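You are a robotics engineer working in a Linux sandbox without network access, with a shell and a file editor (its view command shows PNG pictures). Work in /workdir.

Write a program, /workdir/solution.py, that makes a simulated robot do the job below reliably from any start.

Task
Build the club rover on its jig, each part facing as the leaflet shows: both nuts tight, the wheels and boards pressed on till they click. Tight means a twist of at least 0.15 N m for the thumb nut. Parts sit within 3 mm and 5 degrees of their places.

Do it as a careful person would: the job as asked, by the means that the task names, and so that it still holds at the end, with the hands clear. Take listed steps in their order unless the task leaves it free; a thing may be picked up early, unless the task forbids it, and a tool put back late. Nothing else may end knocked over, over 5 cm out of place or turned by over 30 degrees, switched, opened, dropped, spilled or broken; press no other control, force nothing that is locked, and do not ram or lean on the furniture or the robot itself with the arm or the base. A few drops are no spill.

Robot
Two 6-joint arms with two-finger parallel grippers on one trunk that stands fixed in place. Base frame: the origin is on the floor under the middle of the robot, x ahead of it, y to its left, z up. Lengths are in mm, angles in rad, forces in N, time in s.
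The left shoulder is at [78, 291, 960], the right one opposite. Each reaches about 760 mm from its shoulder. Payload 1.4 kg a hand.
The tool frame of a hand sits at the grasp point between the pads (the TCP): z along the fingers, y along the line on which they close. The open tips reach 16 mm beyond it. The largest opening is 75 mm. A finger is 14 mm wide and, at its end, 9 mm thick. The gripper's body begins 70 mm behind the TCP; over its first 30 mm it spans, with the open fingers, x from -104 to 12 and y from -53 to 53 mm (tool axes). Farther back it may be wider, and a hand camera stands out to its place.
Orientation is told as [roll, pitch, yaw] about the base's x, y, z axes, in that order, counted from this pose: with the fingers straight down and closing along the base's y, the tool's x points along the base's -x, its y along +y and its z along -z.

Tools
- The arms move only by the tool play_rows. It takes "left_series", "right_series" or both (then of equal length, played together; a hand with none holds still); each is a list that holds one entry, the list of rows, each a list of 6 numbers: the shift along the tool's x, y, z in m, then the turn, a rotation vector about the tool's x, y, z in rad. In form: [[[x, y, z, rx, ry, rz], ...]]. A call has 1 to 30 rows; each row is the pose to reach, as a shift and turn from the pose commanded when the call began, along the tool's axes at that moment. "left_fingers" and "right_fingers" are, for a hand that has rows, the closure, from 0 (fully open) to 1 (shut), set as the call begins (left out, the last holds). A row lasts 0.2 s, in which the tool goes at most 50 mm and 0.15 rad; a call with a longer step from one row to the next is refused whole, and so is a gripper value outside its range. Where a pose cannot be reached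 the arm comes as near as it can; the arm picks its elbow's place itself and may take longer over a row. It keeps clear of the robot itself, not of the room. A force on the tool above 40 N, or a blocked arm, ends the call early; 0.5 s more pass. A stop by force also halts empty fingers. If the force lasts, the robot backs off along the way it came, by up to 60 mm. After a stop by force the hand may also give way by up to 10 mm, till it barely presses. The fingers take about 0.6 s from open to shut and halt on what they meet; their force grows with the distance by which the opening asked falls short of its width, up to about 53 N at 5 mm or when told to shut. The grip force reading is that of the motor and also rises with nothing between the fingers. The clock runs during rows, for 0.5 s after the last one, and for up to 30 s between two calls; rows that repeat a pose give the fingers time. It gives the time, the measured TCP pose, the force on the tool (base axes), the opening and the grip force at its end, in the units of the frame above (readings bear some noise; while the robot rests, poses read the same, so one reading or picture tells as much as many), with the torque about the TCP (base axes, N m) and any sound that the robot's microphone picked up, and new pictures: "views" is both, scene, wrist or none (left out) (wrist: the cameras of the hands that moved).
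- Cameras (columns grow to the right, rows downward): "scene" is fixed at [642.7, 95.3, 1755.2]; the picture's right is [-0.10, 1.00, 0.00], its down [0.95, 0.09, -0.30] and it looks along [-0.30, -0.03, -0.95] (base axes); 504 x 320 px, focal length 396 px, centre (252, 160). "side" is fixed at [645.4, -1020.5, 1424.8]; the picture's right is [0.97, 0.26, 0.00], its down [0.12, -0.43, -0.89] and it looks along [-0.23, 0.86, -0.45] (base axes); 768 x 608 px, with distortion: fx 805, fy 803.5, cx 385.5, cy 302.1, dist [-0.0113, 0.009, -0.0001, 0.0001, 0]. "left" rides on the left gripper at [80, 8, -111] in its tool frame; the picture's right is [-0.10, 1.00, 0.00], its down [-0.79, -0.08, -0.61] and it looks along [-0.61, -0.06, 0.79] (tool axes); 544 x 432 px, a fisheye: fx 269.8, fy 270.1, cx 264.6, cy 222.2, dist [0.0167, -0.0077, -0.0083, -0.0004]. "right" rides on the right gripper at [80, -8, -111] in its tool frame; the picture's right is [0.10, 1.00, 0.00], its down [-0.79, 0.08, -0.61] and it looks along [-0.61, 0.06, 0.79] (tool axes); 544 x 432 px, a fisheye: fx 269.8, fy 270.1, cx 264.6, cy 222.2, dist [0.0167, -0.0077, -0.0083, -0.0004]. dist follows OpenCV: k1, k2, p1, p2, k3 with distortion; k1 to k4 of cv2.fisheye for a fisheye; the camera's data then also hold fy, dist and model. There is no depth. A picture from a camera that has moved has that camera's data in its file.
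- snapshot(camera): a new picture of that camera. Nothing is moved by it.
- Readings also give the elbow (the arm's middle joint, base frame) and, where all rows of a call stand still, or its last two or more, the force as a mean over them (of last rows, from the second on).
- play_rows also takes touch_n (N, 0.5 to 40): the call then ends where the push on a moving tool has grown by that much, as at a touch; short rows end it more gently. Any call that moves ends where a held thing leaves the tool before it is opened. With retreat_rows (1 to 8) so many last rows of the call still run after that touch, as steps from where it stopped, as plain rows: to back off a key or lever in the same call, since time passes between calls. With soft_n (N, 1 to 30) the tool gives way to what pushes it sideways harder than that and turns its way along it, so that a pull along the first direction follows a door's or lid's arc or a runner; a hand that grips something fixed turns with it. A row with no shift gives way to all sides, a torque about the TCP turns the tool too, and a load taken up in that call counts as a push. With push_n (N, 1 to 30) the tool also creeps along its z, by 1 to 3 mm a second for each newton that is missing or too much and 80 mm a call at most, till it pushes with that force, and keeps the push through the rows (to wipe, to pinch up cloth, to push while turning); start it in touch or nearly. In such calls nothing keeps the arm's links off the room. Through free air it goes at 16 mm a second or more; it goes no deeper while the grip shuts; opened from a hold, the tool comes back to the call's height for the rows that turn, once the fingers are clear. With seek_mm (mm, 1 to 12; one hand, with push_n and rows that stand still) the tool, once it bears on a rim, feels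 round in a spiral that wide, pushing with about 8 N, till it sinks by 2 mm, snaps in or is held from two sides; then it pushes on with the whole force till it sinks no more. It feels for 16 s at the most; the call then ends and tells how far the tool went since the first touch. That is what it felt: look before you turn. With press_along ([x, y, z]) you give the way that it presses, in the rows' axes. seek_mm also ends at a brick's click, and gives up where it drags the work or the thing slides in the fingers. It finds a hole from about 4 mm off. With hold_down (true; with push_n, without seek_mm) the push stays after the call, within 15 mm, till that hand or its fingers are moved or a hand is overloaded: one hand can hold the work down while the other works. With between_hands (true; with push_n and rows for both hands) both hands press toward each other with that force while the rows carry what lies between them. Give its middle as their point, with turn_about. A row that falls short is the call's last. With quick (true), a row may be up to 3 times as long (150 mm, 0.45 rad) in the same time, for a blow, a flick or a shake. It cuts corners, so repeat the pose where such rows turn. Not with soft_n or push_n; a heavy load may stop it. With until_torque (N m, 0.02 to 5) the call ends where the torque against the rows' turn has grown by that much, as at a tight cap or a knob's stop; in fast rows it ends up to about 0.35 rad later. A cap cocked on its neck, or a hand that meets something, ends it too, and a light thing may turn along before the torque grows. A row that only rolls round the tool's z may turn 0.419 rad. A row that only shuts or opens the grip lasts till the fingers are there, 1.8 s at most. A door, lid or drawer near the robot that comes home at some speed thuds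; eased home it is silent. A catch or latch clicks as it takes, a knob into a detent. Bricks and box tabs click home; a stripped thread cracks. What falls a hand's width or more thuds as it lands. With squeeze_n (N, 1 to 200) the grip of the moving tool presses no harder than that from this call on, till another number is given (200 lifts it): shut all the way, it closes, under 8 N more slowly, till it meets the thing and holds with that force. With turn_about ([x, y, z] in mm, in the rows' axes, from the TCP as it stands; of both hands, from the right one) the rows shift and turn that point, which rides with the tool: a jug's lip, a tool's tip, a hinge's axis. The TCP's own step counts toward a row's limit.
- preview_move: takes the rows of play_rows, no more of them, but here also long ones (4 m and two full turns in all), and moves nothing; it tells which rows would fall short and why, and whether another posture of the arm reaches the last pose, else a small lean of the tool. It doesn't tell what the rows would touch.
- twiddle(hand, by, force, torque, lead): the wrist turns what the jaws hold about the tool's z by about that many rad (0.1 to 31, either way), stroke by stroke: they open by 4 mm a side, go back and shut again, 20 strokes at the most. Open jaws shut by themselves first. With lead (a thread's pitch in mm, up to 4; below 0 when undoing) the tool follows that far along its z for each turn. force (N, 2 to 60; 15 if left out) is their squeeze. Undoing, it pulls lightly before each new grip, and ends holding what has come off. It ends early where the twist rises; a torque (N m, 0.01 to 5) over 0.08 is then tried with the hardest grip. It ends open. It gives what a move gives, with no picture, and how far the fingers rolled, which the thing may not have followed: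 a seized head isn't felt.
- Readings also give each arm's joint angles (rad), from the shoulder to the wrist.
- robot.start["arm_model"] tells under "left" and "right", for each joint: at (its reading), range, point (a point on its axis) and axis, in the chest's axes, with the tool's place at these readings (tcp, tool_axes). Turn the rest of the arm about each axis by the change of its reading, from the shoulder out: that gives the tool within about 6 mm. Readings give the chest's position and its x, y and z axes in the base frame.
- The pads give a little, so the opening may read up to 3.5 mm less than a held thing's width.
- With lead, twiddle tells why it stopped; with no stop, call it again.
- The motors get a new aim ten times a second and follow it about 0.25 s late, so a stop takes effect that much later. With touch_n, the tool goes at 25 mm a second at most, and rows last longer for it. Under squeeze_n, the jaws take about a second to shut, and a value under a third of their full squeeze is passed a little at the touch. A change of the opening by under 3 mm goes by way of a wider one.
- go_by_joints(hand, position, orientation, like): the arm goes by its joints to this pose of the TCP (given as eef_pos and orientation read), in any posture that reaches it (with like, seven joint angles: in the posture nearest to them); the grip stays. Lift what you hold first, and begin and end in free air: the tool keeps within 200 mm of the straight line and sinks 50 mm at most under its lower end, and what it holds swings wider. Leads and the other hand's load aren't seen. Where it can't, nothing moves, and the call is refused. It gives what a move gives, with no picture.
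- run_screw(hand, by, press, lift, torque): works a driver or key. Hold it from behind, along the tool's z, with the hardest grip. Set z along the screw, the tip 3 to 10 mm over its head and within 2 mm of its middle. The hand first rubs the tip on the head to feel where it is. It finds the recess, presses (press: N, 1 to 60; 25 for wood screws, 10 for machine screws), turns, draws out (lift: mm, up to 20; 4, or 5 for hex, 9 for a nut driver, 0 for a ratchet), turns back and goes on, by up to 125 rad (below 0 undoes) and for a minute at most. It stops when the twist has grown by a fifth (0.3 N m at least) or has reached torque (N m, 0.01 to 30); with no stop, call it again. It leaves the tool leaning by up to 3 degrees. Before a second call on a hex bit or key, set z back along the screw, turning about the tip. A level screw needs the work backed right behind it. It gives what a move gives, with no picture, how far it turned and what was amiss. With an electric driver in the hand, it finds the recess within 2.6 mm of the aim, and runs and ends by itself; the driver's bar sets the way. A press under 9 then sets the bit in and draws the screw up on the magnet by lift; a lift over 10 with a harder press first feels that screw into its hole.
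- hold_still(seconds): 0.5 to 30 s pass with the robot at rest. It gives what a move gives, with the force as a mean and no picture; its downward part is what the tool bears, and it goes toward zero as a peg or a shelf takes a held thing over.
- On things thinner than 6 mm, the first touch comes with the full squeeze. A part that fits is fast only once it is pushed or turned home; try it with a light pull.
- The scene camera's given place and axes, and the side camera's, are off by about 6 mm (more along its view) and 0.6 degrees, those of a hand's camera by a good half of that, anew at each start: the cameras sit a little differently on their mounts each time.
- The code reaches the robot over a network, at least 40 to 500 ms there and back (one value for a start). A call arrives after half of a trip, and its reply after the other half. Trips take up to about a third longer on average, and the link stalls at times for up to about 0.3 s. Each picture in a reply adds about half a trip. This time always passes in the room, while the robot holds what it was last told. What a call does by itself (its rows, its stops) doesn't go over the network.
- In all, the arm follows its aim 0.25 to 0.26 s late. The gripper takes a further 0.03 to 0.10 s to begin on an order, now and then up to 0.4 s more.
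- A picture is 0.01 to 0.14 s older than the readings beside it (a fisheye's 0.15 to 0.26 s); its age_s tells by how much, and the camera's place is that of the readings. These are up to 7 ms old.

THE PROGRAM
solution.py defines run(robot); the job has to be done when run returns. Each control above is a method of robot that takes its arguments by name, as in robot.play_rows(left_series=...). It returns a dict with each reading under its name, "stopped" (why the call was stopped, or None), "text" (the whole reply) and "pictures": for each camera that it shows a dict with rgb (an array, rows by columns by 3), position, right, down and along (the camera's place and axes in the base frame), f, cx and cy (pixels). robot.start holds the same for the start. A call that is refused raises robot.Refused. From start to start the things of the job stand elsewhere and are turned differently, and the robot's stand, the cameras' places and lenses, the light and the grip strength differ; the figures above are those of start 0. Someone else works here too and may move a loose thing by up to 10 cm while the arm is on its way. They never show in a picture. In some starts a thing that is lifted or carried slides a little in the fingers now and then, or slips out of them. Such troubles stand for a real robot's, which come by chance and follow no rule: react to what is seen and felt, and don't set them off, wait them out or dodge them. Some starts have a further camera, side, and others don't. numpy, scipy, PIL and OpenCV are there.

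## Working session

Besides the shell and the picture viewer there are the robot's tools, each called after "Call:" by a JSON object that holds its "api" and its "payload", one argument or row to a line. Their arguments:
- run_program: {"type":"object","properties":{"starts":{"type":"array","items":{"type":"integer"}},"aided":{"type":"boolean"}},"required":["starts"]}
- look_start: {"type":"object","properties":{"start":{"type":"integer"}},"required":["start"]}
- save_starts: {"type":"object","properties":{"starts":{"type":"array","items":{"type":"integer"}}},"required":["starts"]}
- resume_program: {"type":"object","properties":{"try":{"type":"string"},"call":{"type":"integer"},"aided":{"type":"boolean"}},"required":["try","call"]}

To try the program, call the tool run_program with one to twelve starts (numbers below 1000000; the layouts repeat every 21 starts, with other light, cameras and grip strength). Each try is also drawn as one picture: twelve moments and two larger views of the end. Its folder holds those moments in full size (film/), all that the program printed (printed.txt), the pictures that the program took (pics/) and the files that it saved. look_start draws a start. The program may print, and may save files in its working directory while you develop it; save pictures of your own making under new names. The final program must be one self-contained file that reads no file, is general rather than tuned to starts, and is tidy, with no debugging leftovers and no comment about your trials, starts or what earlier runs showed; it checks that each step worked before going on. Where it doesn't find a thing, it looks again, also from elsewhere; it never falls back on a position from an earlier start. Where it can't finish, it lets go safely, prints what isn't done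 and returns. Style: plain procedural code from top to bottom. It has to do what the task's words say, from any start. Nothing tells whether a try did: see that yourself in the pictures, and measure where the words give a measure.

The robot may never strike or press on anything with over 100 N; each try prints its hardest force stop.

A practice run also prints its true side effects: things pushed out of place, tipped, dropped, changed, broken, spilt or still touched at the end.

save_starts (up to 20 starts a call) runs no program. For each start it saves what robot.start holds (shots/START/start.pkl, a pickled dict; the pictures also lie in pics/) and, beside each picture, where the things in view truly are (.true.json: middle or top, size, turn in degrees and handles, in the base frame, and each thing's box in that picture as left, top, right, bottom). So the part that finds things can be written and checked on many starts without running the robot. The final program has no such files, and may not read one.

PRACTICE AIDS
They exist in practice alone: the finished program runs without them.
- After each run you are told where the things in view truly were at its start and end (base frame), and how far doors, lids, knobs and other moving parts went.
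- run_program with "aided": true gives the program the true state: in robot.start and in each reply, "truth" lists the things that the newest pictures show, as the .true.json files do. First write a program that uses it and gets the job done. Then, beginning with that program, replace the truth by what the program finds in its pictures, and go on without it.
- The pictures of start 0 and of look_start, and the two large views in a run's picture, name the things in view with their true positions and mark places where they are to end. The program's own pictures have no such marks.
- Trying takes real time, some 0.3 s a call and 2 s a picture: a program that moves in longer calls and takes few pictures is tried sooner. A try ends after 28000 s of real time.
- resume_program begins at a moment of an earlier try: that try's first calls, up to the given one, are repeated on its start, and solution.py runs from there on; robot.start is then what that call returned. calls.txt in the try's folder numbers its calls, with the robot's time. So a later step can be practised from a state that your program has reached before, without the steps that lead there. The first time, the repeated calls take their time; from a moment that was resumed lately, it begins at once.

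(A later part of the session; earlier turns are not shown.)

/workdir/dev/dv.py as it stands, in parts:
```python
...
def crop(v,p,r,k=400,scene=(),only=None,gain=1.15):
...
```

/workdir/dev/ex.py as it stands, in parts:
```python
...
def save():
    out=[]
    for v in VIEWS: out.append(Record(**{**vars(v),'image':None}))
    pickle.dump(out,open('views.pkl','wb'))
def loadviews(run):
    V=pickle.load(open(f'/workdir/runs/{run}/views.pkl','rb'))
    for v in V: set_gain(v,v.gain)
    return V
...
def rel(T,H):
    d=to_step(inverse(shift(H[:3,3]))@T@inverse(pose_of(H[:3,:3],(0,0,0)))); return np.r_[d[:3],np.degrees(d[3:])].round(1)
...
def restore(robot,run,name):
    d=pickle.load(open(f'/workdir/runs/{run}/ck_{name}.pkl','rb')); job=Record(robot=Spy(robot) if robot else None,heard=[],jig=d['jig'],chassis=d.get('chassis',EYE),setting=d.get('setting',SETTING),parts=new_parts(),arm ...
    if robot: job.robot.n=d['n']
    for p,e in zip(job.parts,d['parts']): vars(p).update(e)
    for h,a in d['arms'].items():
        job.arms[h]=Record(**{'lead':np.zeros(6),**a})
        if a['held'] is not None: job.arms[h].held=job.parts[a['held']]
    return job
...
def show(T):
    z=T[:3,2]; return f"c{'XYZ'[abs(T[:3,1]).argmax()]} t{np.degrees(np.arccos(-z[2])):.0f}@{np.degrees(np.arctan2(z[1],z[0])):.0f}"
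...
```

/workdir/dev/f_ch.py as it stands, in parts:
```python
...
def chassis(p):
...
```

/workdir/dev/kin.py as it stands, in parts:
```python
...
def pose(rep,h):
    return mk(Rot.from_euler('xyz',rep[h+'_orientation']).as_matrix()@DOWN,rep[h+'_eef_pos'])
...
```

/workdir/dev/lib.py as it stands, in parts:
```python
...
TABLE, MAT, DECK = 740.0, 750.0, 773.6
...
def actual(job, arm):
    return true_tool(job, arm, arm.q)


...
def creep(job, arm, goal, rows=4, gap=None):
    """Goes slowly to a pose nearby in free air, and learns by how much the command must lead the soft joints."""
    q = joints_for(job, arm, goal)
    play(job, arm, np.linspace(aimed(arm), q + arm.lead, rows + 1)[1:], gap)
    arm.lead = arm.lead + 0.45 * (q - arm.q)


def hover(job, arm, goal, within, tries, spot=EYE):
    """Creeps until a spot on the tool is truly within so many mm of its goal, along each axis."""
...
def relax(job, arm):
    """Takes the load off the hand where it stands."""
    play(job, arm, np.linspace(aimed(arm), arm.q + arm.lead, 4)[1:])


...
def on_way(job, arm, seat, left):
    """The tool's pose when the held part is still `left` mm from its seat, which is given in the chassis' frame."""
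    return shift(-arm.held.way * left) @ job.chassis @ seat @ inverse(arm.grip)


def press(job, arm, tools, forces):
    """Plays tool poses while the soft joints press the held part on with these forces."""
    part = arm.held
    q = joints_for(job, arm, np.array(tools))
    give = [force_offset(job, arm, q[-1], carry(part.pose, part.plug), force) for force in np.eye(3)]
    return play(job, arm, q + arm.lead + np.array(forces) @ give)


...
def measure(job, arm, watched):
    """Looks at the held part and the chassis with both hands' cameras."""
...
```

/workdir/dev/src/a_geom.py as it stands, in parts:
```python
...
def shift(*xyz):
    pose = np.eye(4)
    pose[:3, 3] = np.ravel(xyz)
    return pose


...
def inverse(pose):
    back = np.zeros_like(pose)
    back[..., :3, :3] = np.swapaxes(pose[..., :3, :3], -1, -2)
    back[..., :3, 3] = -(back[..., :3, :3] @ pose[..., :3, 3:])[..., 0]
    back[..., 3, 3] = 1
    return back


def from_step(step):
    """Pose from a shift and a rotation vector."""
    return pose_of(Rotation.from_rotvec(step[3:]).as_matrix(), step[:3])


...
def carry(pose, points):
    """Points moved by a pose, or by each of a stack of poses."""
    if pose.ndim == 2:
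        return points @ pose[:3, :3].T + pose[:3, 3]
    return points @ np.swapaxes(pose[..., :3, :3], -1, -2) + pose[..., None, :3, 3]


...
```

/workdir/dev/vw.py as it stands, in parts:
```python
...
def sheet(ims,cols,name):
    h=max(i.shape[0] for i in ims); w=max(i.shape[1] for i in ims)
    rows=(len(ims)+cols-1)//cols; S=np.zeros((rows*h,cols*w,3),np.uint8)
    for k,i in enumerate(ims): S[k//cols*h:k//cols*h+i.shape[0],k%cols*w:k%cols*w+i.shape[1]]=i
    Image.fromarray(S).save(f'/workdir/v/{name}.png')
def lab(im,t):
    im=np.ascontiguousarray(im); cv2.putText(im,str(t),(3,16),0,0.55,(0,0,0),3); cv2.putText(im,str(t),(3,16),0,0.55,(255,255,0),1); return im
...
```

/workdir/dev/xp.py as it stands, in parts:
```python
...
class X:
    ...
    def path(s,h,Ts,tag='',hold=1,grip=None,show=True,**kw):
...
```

```bash
cd /workdir/dev; cat ex.py dv.py build.py sub.py; cat ../runs/023_start11/solution.py
```

```text
# experiment helpers: truth-aided starts and logging
from dv import *
import lib, time
class Spy:
    def __init__(s,r): s.r=r; s.start=r.start; s.Refused=r.Refused; s.last=r.start; s.n=0; s.loud=True
    def __getattr__(s,name):
        def f(**k):
            rep=getattr(s.r,name)(**k); s.n+=1
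            if name!='snapshot':
                s.last=rep
                extra=[l for l in rep['text'].split('\n') if l and not l.startswith(('left_','right_','chest','time','left joints','right joints','truth'))]
                if extra and s.loud: print(' >>',s.n,[e[:150] for e in extra],end=' ')
            return rep
        return f
VIEWS=[]
_hv=lib.hand_view
def hv(job,arm,p):
    v=_hv(job,arm,p); v.tool=actual(job,arm); v.gap=arm.gap; v.q=arm.q; v.call=job.robot.n; v.parts=[(p.name,p.pose) for p in job.parts]; VIEWS.append(v); return v
lib.hand_view=hv
def save():
    out=[]
    for v in VIEWS: out.append(Record(**{**vars(v),'image':None}))
    pickle.dump(out,open('views.pkl','wb'))
def loadviews(run):
    V=pickle.load(open(f'/workdir/runs/{run}/views.pkl','rb'))
    for v in V: set_gain(v,v.gain)
    return V
def survey0(job):
    out=[]
    for arm in job.arms.values(): travel(job,arm,REST[arm.hand])
    for arm,k in zip(job.arms.values(),(-1,1)):
        vs=[]
        for tg in((k*60,0,760),(k*170,-60,760),(k*280,20,760)):
            q,sg,far=viewpoints(job,arm,np.array(tg,float),(260,300,340,400))
            travel(job,arm,q[(far/200+sg[:,2]+.3*norm(q-arm.q)).argmin()]); vs.append(look(job,arm))
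        calibrate_mount(arm,vs); out+=vs
        travel(job,arm,REST[arm.hand])
    return out
NAMES={'battery holder':'battery holder','motor':'gear motor','clamp':'motor clamp','thumb nut':'thumb nut','wheel':'drive wheel','controller':'controller board','line sensor':'line sensor','sonar':'sonar module'}
def aided(job,s,views):
    X=lambda a:turn(0,np.radians(a))
    for p in job.parts:
        c,a,t=truth(s,NAMES[p.kind.name])[max(p.side,0)]; R=pose_of(p.home[:3,:3],(0,0,0))
        if p.kind in(MOTOR,WHEEL,CLAMP): tries=[R]
        else: tries=[turn(2,a+k*np.pi/2)@Q for k in range(4 if p.kind is not NUT else 1) for Q in([EYE] if t<3 else [X(t),X(-t),turn(1,np.radians(t)),turn(1,-np.radians(t))])]
        f=max((fit_edges(p.kind.shape,shift(c)@Q@shift(-p.kind.middle),views,[(SETTING,EYE)],(3,3,3,.1,.1,.1),(5,2),shift(p.kind.middle)) for Q in tries),key=lambda f:f.score)
        p.pose=f.pose
    print()
def rel(T,H):
    d=to_step(inverse(shift(H[:3,3]))@T@inverse(pose_of(H[:3,:3],(0,0,0)))); return np.r_[d[:3],np.degrees(d[3:])].round(1)
def wrench(job,arm):
    r=job.robot.last; R=job.jig[:3,:3].T; return np.r_[R@np.array(r.get(arm.hand+'_mean force',r[arm.hand+'_wrist_force'])),R@np.array(r[arm.hand+'_wrist_torque'])]
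def ckpt(job,name):
    d=dict(jig=job.jig,chassis=job.chassis,setting=job.setting,n=job.robot.n,parts=[{k:v for k,v in vars(p).items() if k in('pose','done','tries','tight')} for p in job.parts],
      arms={h:{**vars(a),'held':None if a.held is None else [p is a.held for p in job.parts].index(True)} for h,a in job.arms.items()})
    pickle.dump(d,open(f'ck_{name}.pkl','wb')); print('CKPT',name,job.robot.n,'t',job.robot.last['time_s'])
def restore(robot,run,name):
    d=pickle.load(open(f'/workdir/runs/{run}/ck_{name}.pkl','rb')); job=Record(robot=Spy(robot) if robot else None,heard=[],jig=d['jig'],chassis=d.get('chassis',EYE),setting=d.get('setting',SETTING),parts=new_parts(),arms={})
    if robot: job.robot.n=d['n']
    for p,e in zip(job.parts,d['parts']): vars(p).update(e)
    for h,a in d['arms'].items():
        job.arms[h]=Record(**{'lead':np.zeros(6),**a})
        if a['held'] is not None: job.arms[h].held=job.parts[a['held']]
    return job
def layout(robot):
    T=robot.start['truth']; T=T['things'] if isinstance(T,dict) else T
    c=np.array([t['centre'] for t in T if t['name']=='battery holder'][0])
    return int(np.argmin([norm(c-[t['centre'] for t in things(s) if t['name']=='battery holder'][0]) for s in range(21)]))
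def show(T):
    z=T[:3,2]; return f"c{'XYZ'[abs(T[:3,1]).argmax()]} t{np.degrees(np.arccos(-z[2])):.0f}@{np.degrees(np.arctan2(z[1],z[0])):.0f}"
lib.rel,lib.show,lib.wrench=rel,show,wrench
def attempt(job,k):
    p=job.parts[k]
    try:
        for n in range(3):
            if not p.done: move_part(job,p)
    except Trouble as e:
        print('TROUBLE',e)
        if any(a.held for a in job.arms.values()): raise
    ckpt(job,str(k+1))
# dev helpers on top of lib
from lib import *
import pickle, sys
from vw import sheet, lab, up, load
from tab import things, frame
np.set_printoptions(precision=2,suppress=True,linewidth=170)
def board(s):
    o,a,R=frame(things(s%21)); a=np.round(a/(np.pi/4))*np.pi/4
    return shift(np.round(o))@turn(2,a)
def truth(s,name):
    B=board(s); out=[]
    for t in things(s):
        if t['name']==name: out.append((carry(inverse(B),np.array(t['centre'],float)),np.radians(t['yaw'])-np.arctan2(B[1,0],B[0,0]),t['tilt']))
    return sorted(out,key=lambda o:o[0][0])
def crop(v,p,r,k=400,scene=(),only=None,gain=1.15):
    P=carry(inverse(v.pose),np.asarray(p,float)); D=norm(P); d=P/D; x=unit(np.cross(d,v.pose[2,:3])); y=np.cross(d,x)
    g=np.linspace(-r,r,k); X,Y=np.meshgrid(g,g); u=project(v,P+X[...,None]*x+Y[...,None]*y).astype(np.float32)
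    im=np.clip(cv2.remap(v.rgb,u,None,cv2.INTER_CUBIC)*v.gain*gain,0,255).astype(np.uint8); scene=list(scene)
    for j,(S,T) in enumerate(scene):
        if only is not None and j not in only: continue
        R=rays(v,outline(v,S,T,scene[:j]+scene[j+1:]+v.near)[1]); R=R[R@d>.2]; R=R*(D/(R@d))[:,None]
        for a,b in zip(R@x,R@y): cv2.circle(im,(int((a+r)/(2*r)*(k-1)*8),int((b+r)/(2*r)*(k-1)*8)),7,(255,0,255),-1,cv2.LINE_AA,3)
    return im
def full(v,scene=(),k=1,only=None):
    im=np.clip(v.rgb*v.gain,0,255).astype(np.uint8); im=up(im,k); scene=list(scene)
    for j,(S,T) in enumerate(scene):
        if only is not None and j not in only: continue
        for u in outline(v,S,T,scene[:j]+scene[j+1:]+v.near)[1]: cv2.circle(im,tuple(np.round(((u+.5)*k-.5)*8).astype(int)),5,(255,0,255),-1,cv2.LINE_AA,3)
    return im[::-1,::-1].copy() if v.fisheye else im
def refine(build,par,free,obs,reaches=(4,3,2,2),spread=(3,3,3,.03,.03,.03),step=1.5,psig=2.):
    """obs: Record(view,T,g,others)"""
    par=dict(par); p0=np.array([par[k] for k in free]); h=np.array([.1,.1,.1,.001,.001,.001]); steps=[from_step(e) for e in np.diag(h)]
    groups=sorted({o.g for o in obs}); nf=len(free); B=lambda p:build(Record(**p))
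    for reach in reaches:
        S=model(B(par),step); seen=[edge_candidates(o.view,S,o.T,o.others,reach) for o in obs]
        dS=[(model(B({**par,k:par[k]+.05}),step,S.counts).points-S.points)/.05 for k in free]; pts=S.points.copy()
        for sigma in np.geomspace(reach*0.6,0.5,5):
            N=nf+6*len(groups); H=np.diag(np.r_[np.full(nf,1/psig**2),np.tile(1/np.array(spread)**2,len(groups))]); b=np.zeros(N); b[:nf]=(p0-[par[k] for k in free])/psig**2; rs=[];ws=[]
            for o,(i,u,n,pos,power) in zip(obs,seen):
                v=o.view; A=inverse(v.pose)@o.T; X=pts[i]; u0=project(v,carry(A,X)); g=groups.index(o.g)
                J=np.stack([((project(v,carry(A,X+d[i]*.05))-u0)*n).sum(1)/.05 for d in dS]+[((project(v,carry(A@e,X))-u0)*n).sum(1)/hh for e,hh in zip(steps,h)],1)
                r,w=pull_of_edges(((u0-u)*n).sum(1),pos,power,sigma); rs.append(r);ws.append(w); w=w/sigma**2; ix=np.r_[np.arange(nf),nf+6*g+np.arange(6)]
                H[np.ix_(ix,ix)]+=J.T@(J*w[:,None]); b[ix]+=J.T@(w*r)
            x=np.linalg.solve(H,b)
            for k,d,e in zip(free,dS,x): par[k]+=e; pts+=d*e
            for o in obs: g=groups.index(o.g); o.T=o.T@from_step(x[nf+6*g:nf+6*g+6])
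    sd=np.sqrt(np.diag(np.linalg.inv(H))); rs,ws=np.concatenate(rs),np.concatenate(ws)
    print('rms',np.sqrt((ws*rs**2).sum()/ws.sum()).round(2),'inl',ws.mean().round(2),', '.join(f'{k}={par[k]:.1f}'+(f'(±{s:.1f})' if s>.25 else '') for k,s in zip(free,sd)))
    return par
def colours(obs,S):
    acc={}; names=list(PAINTS)
    for o in obs:
        v=o.view; c=project(v,carry(inverse(v.pose)@o.T,S.corners)); lo,hi=np.maximum(c.min(0),0).astype(int),np.minimum(c.max(0),[543,431]).astype(int)
        if (hi<=lo+2).any(): continue
        U=np.stack(np.meshgrid(np.arange(lo[0],hi[0]),np.arange(lo[1],hi[1])),-1)
        _,paint,thing,_=cast([(S,o.T)]+o.others+v.near,v.pose,rays(v,U.reshape(-1,2))); paint=np.where((thing==0)&in_picture(v,U.reshape(-1,2)),paint,-1).reshape(U.shape[:2]).astype(np.float32)
        ok=(cv2.erode(paint,np.ones((3,3)))==cv2.dilate(paint,np.ones((3,3))))
        for p in np.unique(paint[ok]):
            if p>=0: acc.setdefault(names[int(p)],[]).append(v.image[lo[1]:hi[1],lo[0]:hi[0]][ok&(paint==p)])
    for k,a in acc.items():
        a=np.concatenate(a); t=tone(a); print(k,len(a),np.median(a,0).round().astype(int),'sd',(1.48*np.median(abs(t-np.median(t,0)),0)).round(1),end='; ')
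    print()
def oldviews():
    V=pickle.load(open('/workdir/dev/V.pkl','rb')); out={}
    for run,vs in V.items():
        for (i,h),p in vs.items():
            v=new_view(p,shift(0,0,-1)@p['pose']); set_gain(v,p['gain']*[82/80,118/120,1.01]); v.hand=h; v.gap=p['gap']; v.score=p['score']; out[run[:3]+run[9:],i,h[0]]=v
    return out
def newviews(f='V2.pkl'):
    V=pickle.load(open('/workdir/dev/'+f,'rb'))
    for v in V.values(): set_gain(v,v.gain)
    return {k:v for k,v in V.items() if v.sure}
import glob
open('/workdir/dev/lib.py','w').write(''.join(open(f).read() for f in sorted(glob.glob('/workdir/dev/src/*.py'))))
def sub(f,a,b):
    p='/workdir/dev/src/'+f; s=open(p).read(); assert a in s,(f,a); open(p,'w').write(s.replace(a,b))
def cut(f,a,b,new):
    p='/workdir/dev/src/'+f; s=open(p).read(); i=s.index(a); j=s.index(b,i+1) if b else len(s); open(p,'w').write(s[:i]+new+s[j:])
import sys; sys.path.insert(0,'/workdir/dev')
from ex import *
def run(robot):
  try:
    s=layout(robot); job=start_job(Spy(robot)); vs=survey0(job); aided(job,s,vs); ckpt(job,'0')
    for k in range(10): attempt(job,k)
  except Trouble as e: print('END',e)
  finally: save()
```

```bash
cd /workdir/dev; export OMP_NUM_THREADS=1 OPENBLAS_NUM_THREADS=1; cat ../runs/024_start11/printed.txt; cat vw.py | head -40; cat > t1.py <<'E'
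from ex import *
V=loadviews('024_start11'); print(len(V),[(v.hand,v.call) for v in V])
ims=[]
for v in V[-10:]:
    T=dict(v.parts)['left motor']
    ims.append(lab(crop(v,(-46,50,785),50,380),f'{v.hand} {v.call}'))
sheet([ims[i] for i in (0,2,4,8,1,3,5,9)],4,'/workdir/v/a.png')
E
python3 t1.py
```

```text
## left motor left 18.8 cX t28@86 cX t30@90 2.3 t 45.9
 refit 0.63 [ 0.2 -1.3 -0.2  2.   2.   0.3] close [-0.3 -1.  -0.8] gap 17.6 18.8
 watch 370 0.1 [-0.8  0.1 -0.5] grip 0.53 314 [-1.4  0.3  1.8 -0.1  0.1 -0.5]
CKPT h 35 t 64.0
[ 1.3 -3.5  5.7 -2.3 -5.7  0. ]
hover [ 2.9 -5.4  6.4 -2.6 -5.7  0.1] [ -4.7 -10.   -0.8]
   seen [ 4.5 -6.4  6.8 -2.5 -5.8 -0.1]
down [ 2.  -5.4  4.4 -2.5 -5.6  0.1] [ 0.9  1.6 -0.3]
   seen [ 2.7 -5.8  4.5 -2.3 -5.9  0.4]
slide [-2.1 -3.2  3.3 -2.7 -5.6  0.2] [-2.4 -4.8  0.1]
   seen [-1.5 -2.8  3.6 -2.3 -6.   0.5]
slide [-2.7  0.4  4.4 -2.  -5.9  0.3] [1.6 1.6 0.9]
   seen [-1.5  0.   4.2 -1.9 -6.4  0.1]
slide [-8.6  4.5  5.8 -1.8 -5.4  0.6] [-2.7 -5.4  1. ]
   seen [-7.9  5.1  5.6 -1.6 -5.4  0.4]
import pickle, numpy as np, cv2, sys
from PIL import Image
def load(run): return pickle.load(open(f'/workdir/runs/{run}/log.pkl','rb'))
def sheet(ims,cols,name):
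    h=max(i.shape[0] for i in ims); w=max(i.shape[1] for i in ims)
    rows=(len(ims)+cols-1)//cols; S=np.zeros((rows*h,cols*w,3),np.uint8)
    for k,i in enumerate(ims): S[k//cols*h:k//cols*h+i.shape[0],k%cols*w:k%cols*w+i.shape[1]]=i
    Image.fromarray(S).save(f'/workdir/v/{name}.png')
def lab(im,t):
    im=np.ascontiguousarray(im); cv2.putText(im,str(t),(3,16),0,0.55,(0,0,0),3); cv2.putText(im,str(t),(3,16),0,0.55,(255,255,0),1); return im
def up(im,k): return cv2.resize(im,None,fx=k,fy=k,interpolation=cv2.INTER_CUBIC)
def pic(r): return r['pictures'][r['hand']] if r.get('hand') in r['pictures'] else list(r['pictures'].values())[0]
if __name__=='__main__':
    L=load(sys.argv[1]); idx=eval(sys.argv[2]); k=float(sys.argv[3]); cols=int(sys.argv[4])
    sl=eval('np.s_['+sys.argv[5]+']') if len(sys.argv)>5 else np.s_[:,:]
    sheet([lab(up(pic(L[i])['rgb'][sl][::-1,::-1].copy(),k),i) for i in idx if L[i]['pictures']],cols,'a')
13 [('left', 26), ('left', 33), ('right', 35), ('left', 39), ('right', 40), ('left', 42), ('right', 43), ('left', 45), ('right', 46), ('left', 48), ('right', 49), ('left', 51), ('right', 52)]Traceback (most recent call last):
  File "/workdir/dev/t1.py", line 7, in <module>
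    sheet([ims[i] for i in (0,2,4,8,1,3,5,9)],4,'/workdir/v/a.png')
    ~~~~~^^^^^^^^^^^^^^^^^^^^^^^^^^^^^^^^^^^^^^^^^^^^^^^^^^^^^^^^^^
  File "/workdir/dev/vw.py", line 8, in sheet
    Image.fromarray(S).save(f'/workdir/v/{name}.png')
    ~~~~~~~~~~~~~~~~~~~~~~~^^^^^^^^^^^^^^^^^^^^^^^^^^
    fp = builtins.open(filename, "w+b")
FileNotFoundError: [Errno 2] No such file or directory: '/workdir/v//workdir/v/a.png.png'
```

View /workdir/start0/pics/000_side.png

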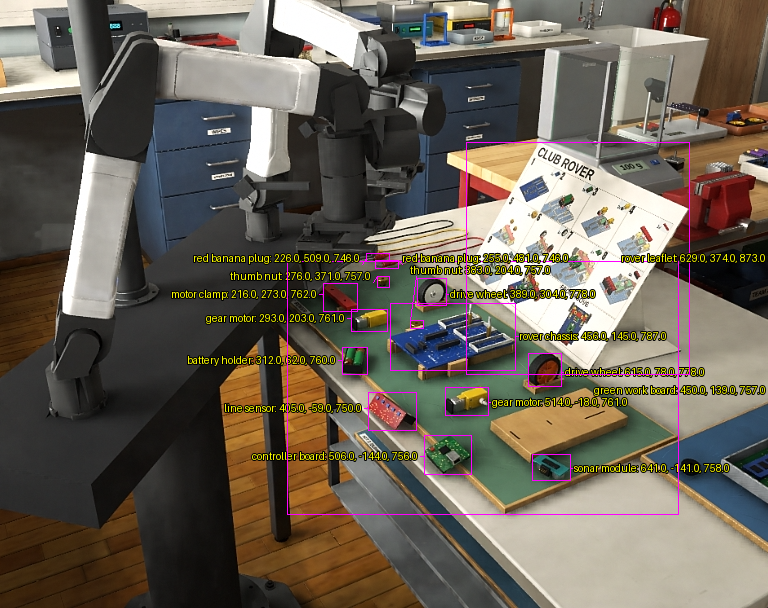

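```bash
cd /workdir/dev; export OMP_NUM_THREADS=1 OPENBLAS_NUM_THREADS=1; sed -i "s#'/workdir/v/a.png'#'a'#" t1.py; python3 t1.py
```

```text
13 [('left', 26), ('left', 33), ('right', 35), ('left', 39), ('right', 40), ('left', 42), ('right', 43), ('left', 45), ('right', 46), ('left', 48), ('right', 49), ('left', 51), ('right', 52)]
```

View /workdir/v/a.png

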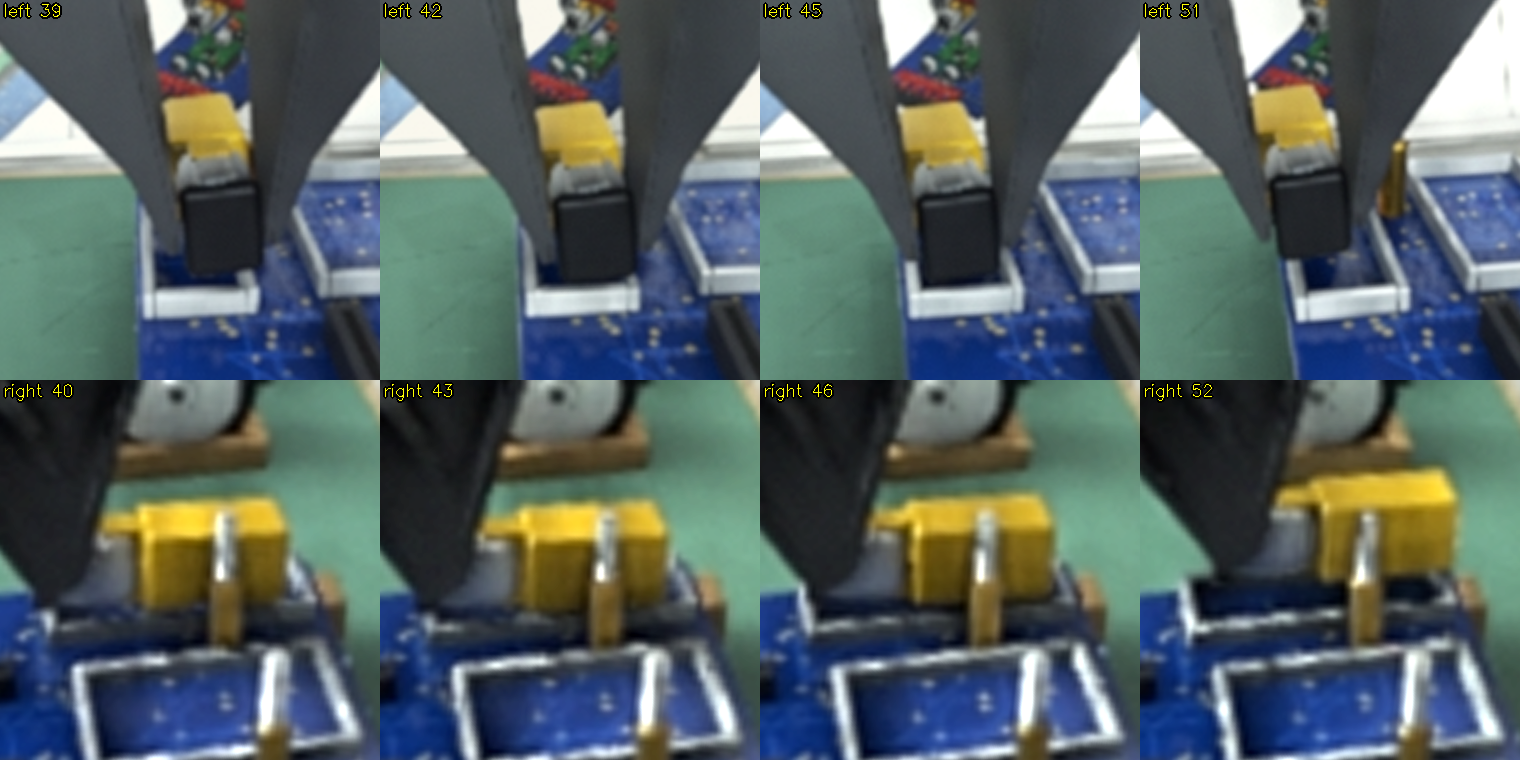

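```bash
cd /workdir; cat > solution.py <<'E'
import sys; sys.path.insert(0,'/workdir/dev')
from ex import *
def trial(job,arm,seat,toward,roll,pitch,down,side,err):
    p=arm.held; up=np.array([0,0,1.]); at=shift(err)@on_way(job,arm,seat,3.5); low=(at@arm.grip)[:3,3]+(toward-(0,0,1))*p.foot
    slant=np.array([0,0,0,-pitch*toward[1],roll*toward[0],0])
    tool=lambda off,k=1:shift(low+off)@from_step(k*slant)@shift(-low)@at
    cor=lambda:(carry(p.pose@inverse(at@arm.grip),low)-low+err).round(1)
    start=-toward*(2.5,4,0); hover(job,arm,tool(start+4*up),(1.2,1.8,2),3,arm.grip); print(roll,pitch,down,side,'hov',cor(),end=' ')
    press(job,arm,[tool(x) for x in np.linspace(start+4*up,start-3*up,6)[1:]],np.outer((0,0,0,.4,.8),-up*down)); print('dn',cor(),end=' ')
    press(job,arm,[tool(x-3*up) for x in np.linspace(start,toward*1.5,7)[1:]],np.linspace(.2*side*toward,side*toward,6)-down*up); print('sl',cor(),end=' ')
    there=(cor()-err)*(1,1,0)
    sh=np.linspace(1,0,8)[1:]
    press(job,arm,[tool(there-(4-k)*up,k) for k in sh],np.linspace(side*toward-down*up,.4*side*toward-down*up,7)); print('lev',rel(p.pose,job.chassis@seat))
    relax(job,arm); creep(job,arm,on_way(job,arm,seat,11))
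def run(robot):
  try:
    job=restore(robot,'024_start11','h'); p=job.parts[1]; arm=job.arms['left']; seat=p.home
    print(show(actual(job,arm)),inverse(arm.grip)[:3,3])
    rng=np.random.default_rng(0)
    for par in((.2,.1,2,.4),(.1,.06,2,.4),(.15,.08,1.2,.3)):
      for k in range(3):
        trial(job,arm,seat,np.array([-1,1,0]),*par,np.r_[rng.normal(0,.7,2),0])
      measure(job,arm,True); print(rel(job.chassis@shift(0,0,DECK),shift(0,0,DECK)))
  finally: save()
E
```

```text
(no output)
```

Call:
{"api": "resume_program", "payload": {
  "try": "024_start11",
  "call": 35
}}

```text
start 11: the program ran to its end; ended at 158 s after 64 calls; force stops 0; side effects: rv motor l is still touched; picture: runs/025_start11/film.png
truly, at the start (base frame, mm): battery holder middle [544.0, 262.0, 760.0], turned 85.0 degrees; gear motor middle [451.0, 136.0, 761.0], turned 85.0 degrees; gear motor middle [450.0, -177.0, 761.0], turned 95.0 degrees; motor clamp middle [446.0, 240.0, 762.0], turned -90.0 degrees; thumb nut middle [395.0, 314.0, 757.0], turned 9.0 degrees; thumb nut middle [390.0, 72.0, 757.0], turned 83.0 degrees; drive wheel middle [590.0, 140.0, 778.0], turned 180.0 degrees; drive wheel middle [590.0, -180.0, 778.0], turned 0.0 degrees; controller board middle [537.0, -370.0, 762.0], turned 54.0 degrees; line sensor middle [345.0, -249.0, 752.0], turned -97.0 degrees; sonar module middle [421.0, -313.0, 758.0], turned 86.0 degrees; knurled nut middle [619.0, -445.0, 757.0], turned 180.0 degrees; yellow banana plug middle [620.0, 464.0, 746.0], turned 91.0 degrees; yellow banana plug middle [620.0, 424.0, 746.0], turned -95.0 degrees; black banana plug middle [620.0, 488.0, 746.0], turned 112.0 degrees; red banana plug middle [620.0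, 400.0, 746.0], turned 117.0 degrees
truly, at the end (base frame, mm): battery holder middle [606.0, 200.0, 760.0], turned 85.0 degrees; gear motor middle [571.0, 34.0, 795.0], turned 52.0 degrees; gear motor middle [450.0, -177.0, 761.0], turned 96.0 degrees; motor clamp middle [446.0, 240.0, 762.0], turned -90.0 degrees; thumb nut middle [395.0, 314.0, 757.0], turned 9.0 degrees; thumb nut middle [390.0, 72.0, 757.0], turned 83.0 degrees; drive wheel middle [590.0, 140.0, 778.0], turned 180.0 degrees; drive wheel middle [590.0, -180.0, 778.0], turned 0.0 degrees; controller board middle [537.0, -370.0, 762.0], turned 54.0 degrees; line sensor middle [345.0, -249.0, 752.0], turned -97.0 degrees; sonar module middle [421.0, -313.0, 758.0], turned 86.0 degrees; rover chassis middle [525.0, -20.0, 787.0], turned -90.0 degrees; green work board middle [516.0, -20.0, 757.0], turned -90.0 degrees; rover leaflet middle [800.0, -29.0, 873.0], turned -88.0 degrees; red banana plug middle [620.0, 360.0, 746.0], turned 94.0 degrees; knurled nut middle [619.0, -445.0, 757.0], turned 180.0 degrees
cX t30@90 [ -0.04 -34.14 -12.37]
0.2 0.1 2 0.4 hov [ 3.8 -5.9  0.4] dn [ 3.6 -5.4 -1.9] sl [-2.1 -4.  -5.1] lev [-0.6 -5.1  5.2 -0.1 -0.8  0.1]
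0.2 0.1 2 0.4 hov [ 2.  -4.3  1.1] dn [ 2.8 -5.3 -2.1] sl [-2.3 -1.5 -4.1] lev [-1.1 -1.3  1.1 -0.1 -0.7  0.3]
0.2 0.1 2 0.4 hov [ 2.1 -3.   4.6] dn [ 1.8 -3.9 -0.9] sl [-3.  -2.1 -3.9] lev [-1.5 -1.4  2.  -0.3 -1.1  0.2]
 grip 0.49 312 [ 1.  -0.6 -0.  -0.  -0.4  0.6]
[-0.1 -0.1  0.2  0.1 -0.   0.3]
0.1 0.06 2 0.4 hov [ 3.7 -3.3  5.3] dn [ 3.4 -2.8 -0.6] sl [-2.6 -0.2 -4.6] lev [-0.6 -0.7  0.4 -0.2 -0.7  0. ]
0.1 0.06 2 0.4 hov [ 3.  -6.4  4.2] dn [ 2.7 -6.9 -0.5] sl [-3.2 -2.5 -2.9] lev [-2.4 -1.   2.9 -0.2 -1.   0.3]
0.1 0.06 2 0.4 hov [ 3.1 -3.5  3. ] dn [ 1.4 -5.5 -0.3] sl [-2.9 -1.9 -3.6] lev [-1.2 -1.2  0.6 -0.3 -1.   0.3]
 grip 0.47 312 [-0.1 -0.   0.2 -0.2  0.1  0.3]
[-0.2 -0.   0.2  0.1 -0.   0.4]
0.15 0.08 1.2 0.3 hov [-0.1 -5.9  2.8] dn [-1.2 -5.6 -1.2] sl [-2.2 -1.6 -2.9] lev [-1.2 -1.3  1.8 -0.2 -1.   0. ]
0.15 0.08 1.2 0.3 hov [ 1.7 -3.8  2.3] dn [ 1.1 -5.3 -2. ] sl [-2.1 -1.6 -3.5] lev [-1.5 -1.3  2.  -0.1 -0.8  0.2]
0.15 0.08 1.2 0.3 hov [ 2.6 -4.4  4.1] dn [ 1.5 -6.1 -1.3] sl [-1.9 -1.3 -3.2] lev [-0.8 -1.9  2.9 -0.2 -0.9 -0. ]
 grip 0.47 310 [ 0.3 -0.  -0.2  0.2  0.3  0. ]
[-0.2 -0.   0.2  0.1 -0.   0.4]
```

```bash
cd /workdir; cat > solution.py <<'E'
import sys; sys.path.insert(0,'/workdir/dev')
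from ex import *
def trial(job,arm,seat,toward,roll,pitch,down,side,err):
    p=arm.held; up=np.array([0,0,1.]); at=shift(err)@on_way(job,arm,seat,3.5); low=(at@arm.grip)[:3,3]+(toward-(0,0,1))*p.foot
    slant=np.array([0,0,0,-pitch*toward[1],roll*toward[0],0])
    tool=lambda off,k=1:shift(low+off)@from_step(k*slant)@shift(-low)@at
    cor=lambda:(carry(p.pose@inverse(at@arm.grip),low)-low+err).round(1)
    start=-toward*(2.5,3.5,0); hover(job,arm,tool(start+4*up),(1.2,1.8,2),3,arm.grip); print(roll,pitch,down,side,'hov',cor(),end=' ')
    press(job,arm,[tool(x) for x in np.linspace(start+4*up,start-3*up,6)[1:]],np.outer((0,0,0,.4,.8),-up*down)); print('dn',cor(),end=' ')
    press(job,arm,[tool(x-3*up) for x in np.linspace(start,toward*side,7)[1:]],[-down*up]*6); print('sl',cor(),end=' ')
    sh=np.linspace(1,0,7)[1:]
    press(job,arm,[tool(toward*side-(4-k)*up,k) for k in sh],[-down*up]*6); print('lev',rel(p.pose,job.chassis@seat)[:3],end=' ')
    there=(cor()-err)*(1,1,0)-.5*toward
    press(job,arm,[tool(x-5.5*up,0) for x in np.linspace(toward*side,there,4)[1:]],[-down*up]*3); print('end',rel(p.pose,job.chassis@seat))
    relax(job,arm); creep(job,arm,on_way(job,arm,seat,11))
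def run(robot):
  try:
    job=restore(robot,'024_start11','h'); p=job.parts[1]; arm=job.arms['left']; seat=p.home
    rng=np.random.default_rng(1)
    for par in((.15,.08,2,4),(.12,.06,2,3),(.15,.08,2,5)):
      for k in range(4):
        trial(job,arm,seat,np.array([-1,1,0]),*par,np.r_[rng.normal(0,.7,2),0])
      measure(job,arm,True); print(rel(job.chassis@shift(0,0,DECK),shift(0,0,DECK)))
  finally: save()
E
```

```text
(no output)
```

Call:
{"api": "resume_program", "payload": {
  "try": "024_start11",
  "call": 35
}}

```text
start 11: the program ran to its end; ended at 203 s after 98 calls; force stops 0; side effects: rv motor l is still touched; picture: runs/026_start11/film.png
truly, at the start (base frame, mm): battery holder middle [544.0, 262.0, 760.0], turned 85.0 degrees; gear motor middle [451.0, 136.0, 761.0], turned 85.0 degrees; gear motor middle [450.0, -177.0, 761.0], turned 95.0 degrees; motor clamp middle [446.0, 240.0, 762.0], turned -90.0 degrees; thumb nut middle [395.0, 314.0, 757.0], turned 9.0 degrees; thumb nut middle [390.0, 72.0, 757.0], turned 83.0 degrees; drive wheel middle [590.0, 140.0, 778.0], turned 180.0 degrees; drive wheel middle [590.0, -180.0, 778.0], turned 0.0 degrees; controller board middle [537.0, -370.0, 762.0], turned 54.0 degrees; line sensor middle [345.0, -249.0, 752.0], turned -97.0 degrees; sonar module middle [421.0, -313.0, 758.0], turned 86.0 degrees; knurled nut middle [619.0, -445.0, 757.0], turned 180.0 degrees; yellow banana plug middle [620.0, 464.0, 746.0], turned 91.0 degrees; yellow banana plug middle [620.0, 424.0, 746.0], turned -95.0 degrees; black banana plug middle [620.0, 488.0, 746.0], turned 112.0 degrees; red banana plug middle [620.0, 400.0, 746.0], turned 117.0 degrees
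truly, at the end (base frame, mm): battery holder middle [606.0, 200.0, 760.0], turned 85.0 degrees; gear motor middle [572.0, 35.0, 795.0], turned -23.0 degrees; gear motor middle [450.0, -177.0, 761.0], turned 96.0 degrees; motor clamp middle [446.0, 240.0, 762.0], turned -90.0 degrees; thumb nut middle [395.0, 314.0, 757.0], turned 9.0 degrees; thumb nut middle [390.0, 72.0, 757.0], turned 83.0 degrees; drive wheel middle [590.0, 140.0, 778.0], turned 180.0 degrees; drive wheel middle [590.0, -180.0, 778.0], turned 0.0 degrees; controller board middle [537.0, -370.0, 762.0], turned 54.0 degrees; line sensor middle [345.0, -249.0, 752.0], turned -97.0 degrees; sonar module middle [421.0, -313.0, 758.0], turned 86.0 degrees; rover chassis middle [525.0, -20.0, 787.0], turned -90.0 degrees; green work board middle [516.0, -20.0, 757.0], turned -90.0 degrees; rover leaflet middle [800.0, -29.0, 873.0], turned -88.0 degrees; red banana plug middle [620.0, 360.0, 746.0], turned 94.0 degrees; knurled nut middle [619.0, -445.0, 757.0], turned 180.0 degrees
0.15 0.08 2 4 hov [ 3.4 -3.1  1. ] dn [ 5.2 -1.6 -0.6] sl [-2.3 -1.5 -4.5] lev [-1.8 -0.4 -0.2] end [-0.3 -1.   0.4 -0.2 -0.4 -0.2]
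0.15 0.08 2 4 hov [ 3.4 -6.   2.5] dn [ 1.7 -4.3 -0.8] sl [-2.3 -2.3 -4.4] lev [-2.1 -0.5 -0.1] end [-0.9 -1.1  0.7 -0.4 -1.  -0. ]
0.15 0.08 2 4 hov [ 3.2 -2.4  4.4] dn [ 3.  -5.1 -0.7] sl [-2.6 -1.8 -4.8] lev [-1.9 -0.4  0. ] end [-0.3 -1.1  0.8 -0.2 -0.7  0.1]
0.15 0.08 2 4 hov [ 2.8 -3.4  5.3] dn [ 1.2 -5.2 -1.6] sl [-2.9 -2.8 -4.8] lev [-2.1 -0.5  2.1] end [-0.8 -1.2  1.  -0.1 -1.   0. ]
 grip 0.47 314 [ 0.9 -0.6 -0.1 -0.2 -0.6  0.8]
[-0.1 -0.2  0.2  0.1 -0.   0.1]
0.12 0.06 2 3 hov [ 2.7 -2.6  4.7] dn [ 2.5 -5.9 -1.7] sl [-2.2 -2.5 -4. ] lev [-1.3 -1.1 -0.6] end [-0.1 -1.2 -0.9 -0.6 -0.4 -0.1]
0.12 0.06 2 3 hov [ 2.8 -3.4  5.8] dn [ 2.1 -5.  -1.4] sl [-2.3 -0.9 -5.7] lev [-1.  -0.5 -0.9] end [-0.1 -1.1 -0.7 -0.5 -0.7 -0.2]
0.12 0.06 2 3 hov [ 2.4 -3.1  4.4] dn [ 0.5 -6.  -1.8] sl [-1.7 -2.  -4. ] lev [-0.4 -1.1 -1.5] end [ 0.  -1.1 -0.6 -0.3 -0.5 -0.2]
0.12 0.06 2 3 hov [ 2.7 -3.8  5.7] dn [ 1.6 -5.1 -1.7] sl [-2.1 -3.6 -3.7] lev [-0.6 -0.9 -1.2] end [-0.  -1.1 -0.6 -0.2 -0.4 -0. ]
 grip 0.47 313 [ 0.  -0.  -0.2  0.2 -0.4 -0.5]
[-0.3 -0.   0.2  0.1  0.   0.3]
0.15 0.08 2 5 hov [ 3.1 -2.6  5.4] dn [ 1.1 -6.4 -2.9] sl [-1.4 -0.3 -2.1] lev [-1.2  0.3 -0.4] end [ 0.6 -0.8 -0.8 -0.9 -0.8 -0.1]
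0.15 0.08 2 5 hov [ 1.7 -2.8  5.8] dn [ 0.5 -7.2 -3.7] sl [-1.1 -1.1 -3.2] lev [-1.6 -0.5  1.8] end [-0.1 -1.8 -0.8 -0.4 -0.7 -0. ]
0.15 0.08 2 5 hov [ 2.6 -3.2  5.2] dn [-0.1 -8.7 -3.3] sl [-1.4 -2.7 -2.9] lev [-0.3 -0.5  0.3] end [ 1.5 -1.5 -0.6 -0.2 -0.5 -0.2]
0.15 0.08 2 5 hov [ 3.7 -3.   5.3] dn [ 4.2 -5.1 -0.8] sl [-1.4 -0.5 -3. ] lev [-1.8  0.2 -0.6] end [ 0.9 -1.3 -0.2 -0.3 -0.9 -0.1]
 grip 0.44 309 [-0.2 -0.2  0.3  0.2  0.   0.2]
[-0.2  0.   0.1  0.1 -0.   0.3]
```

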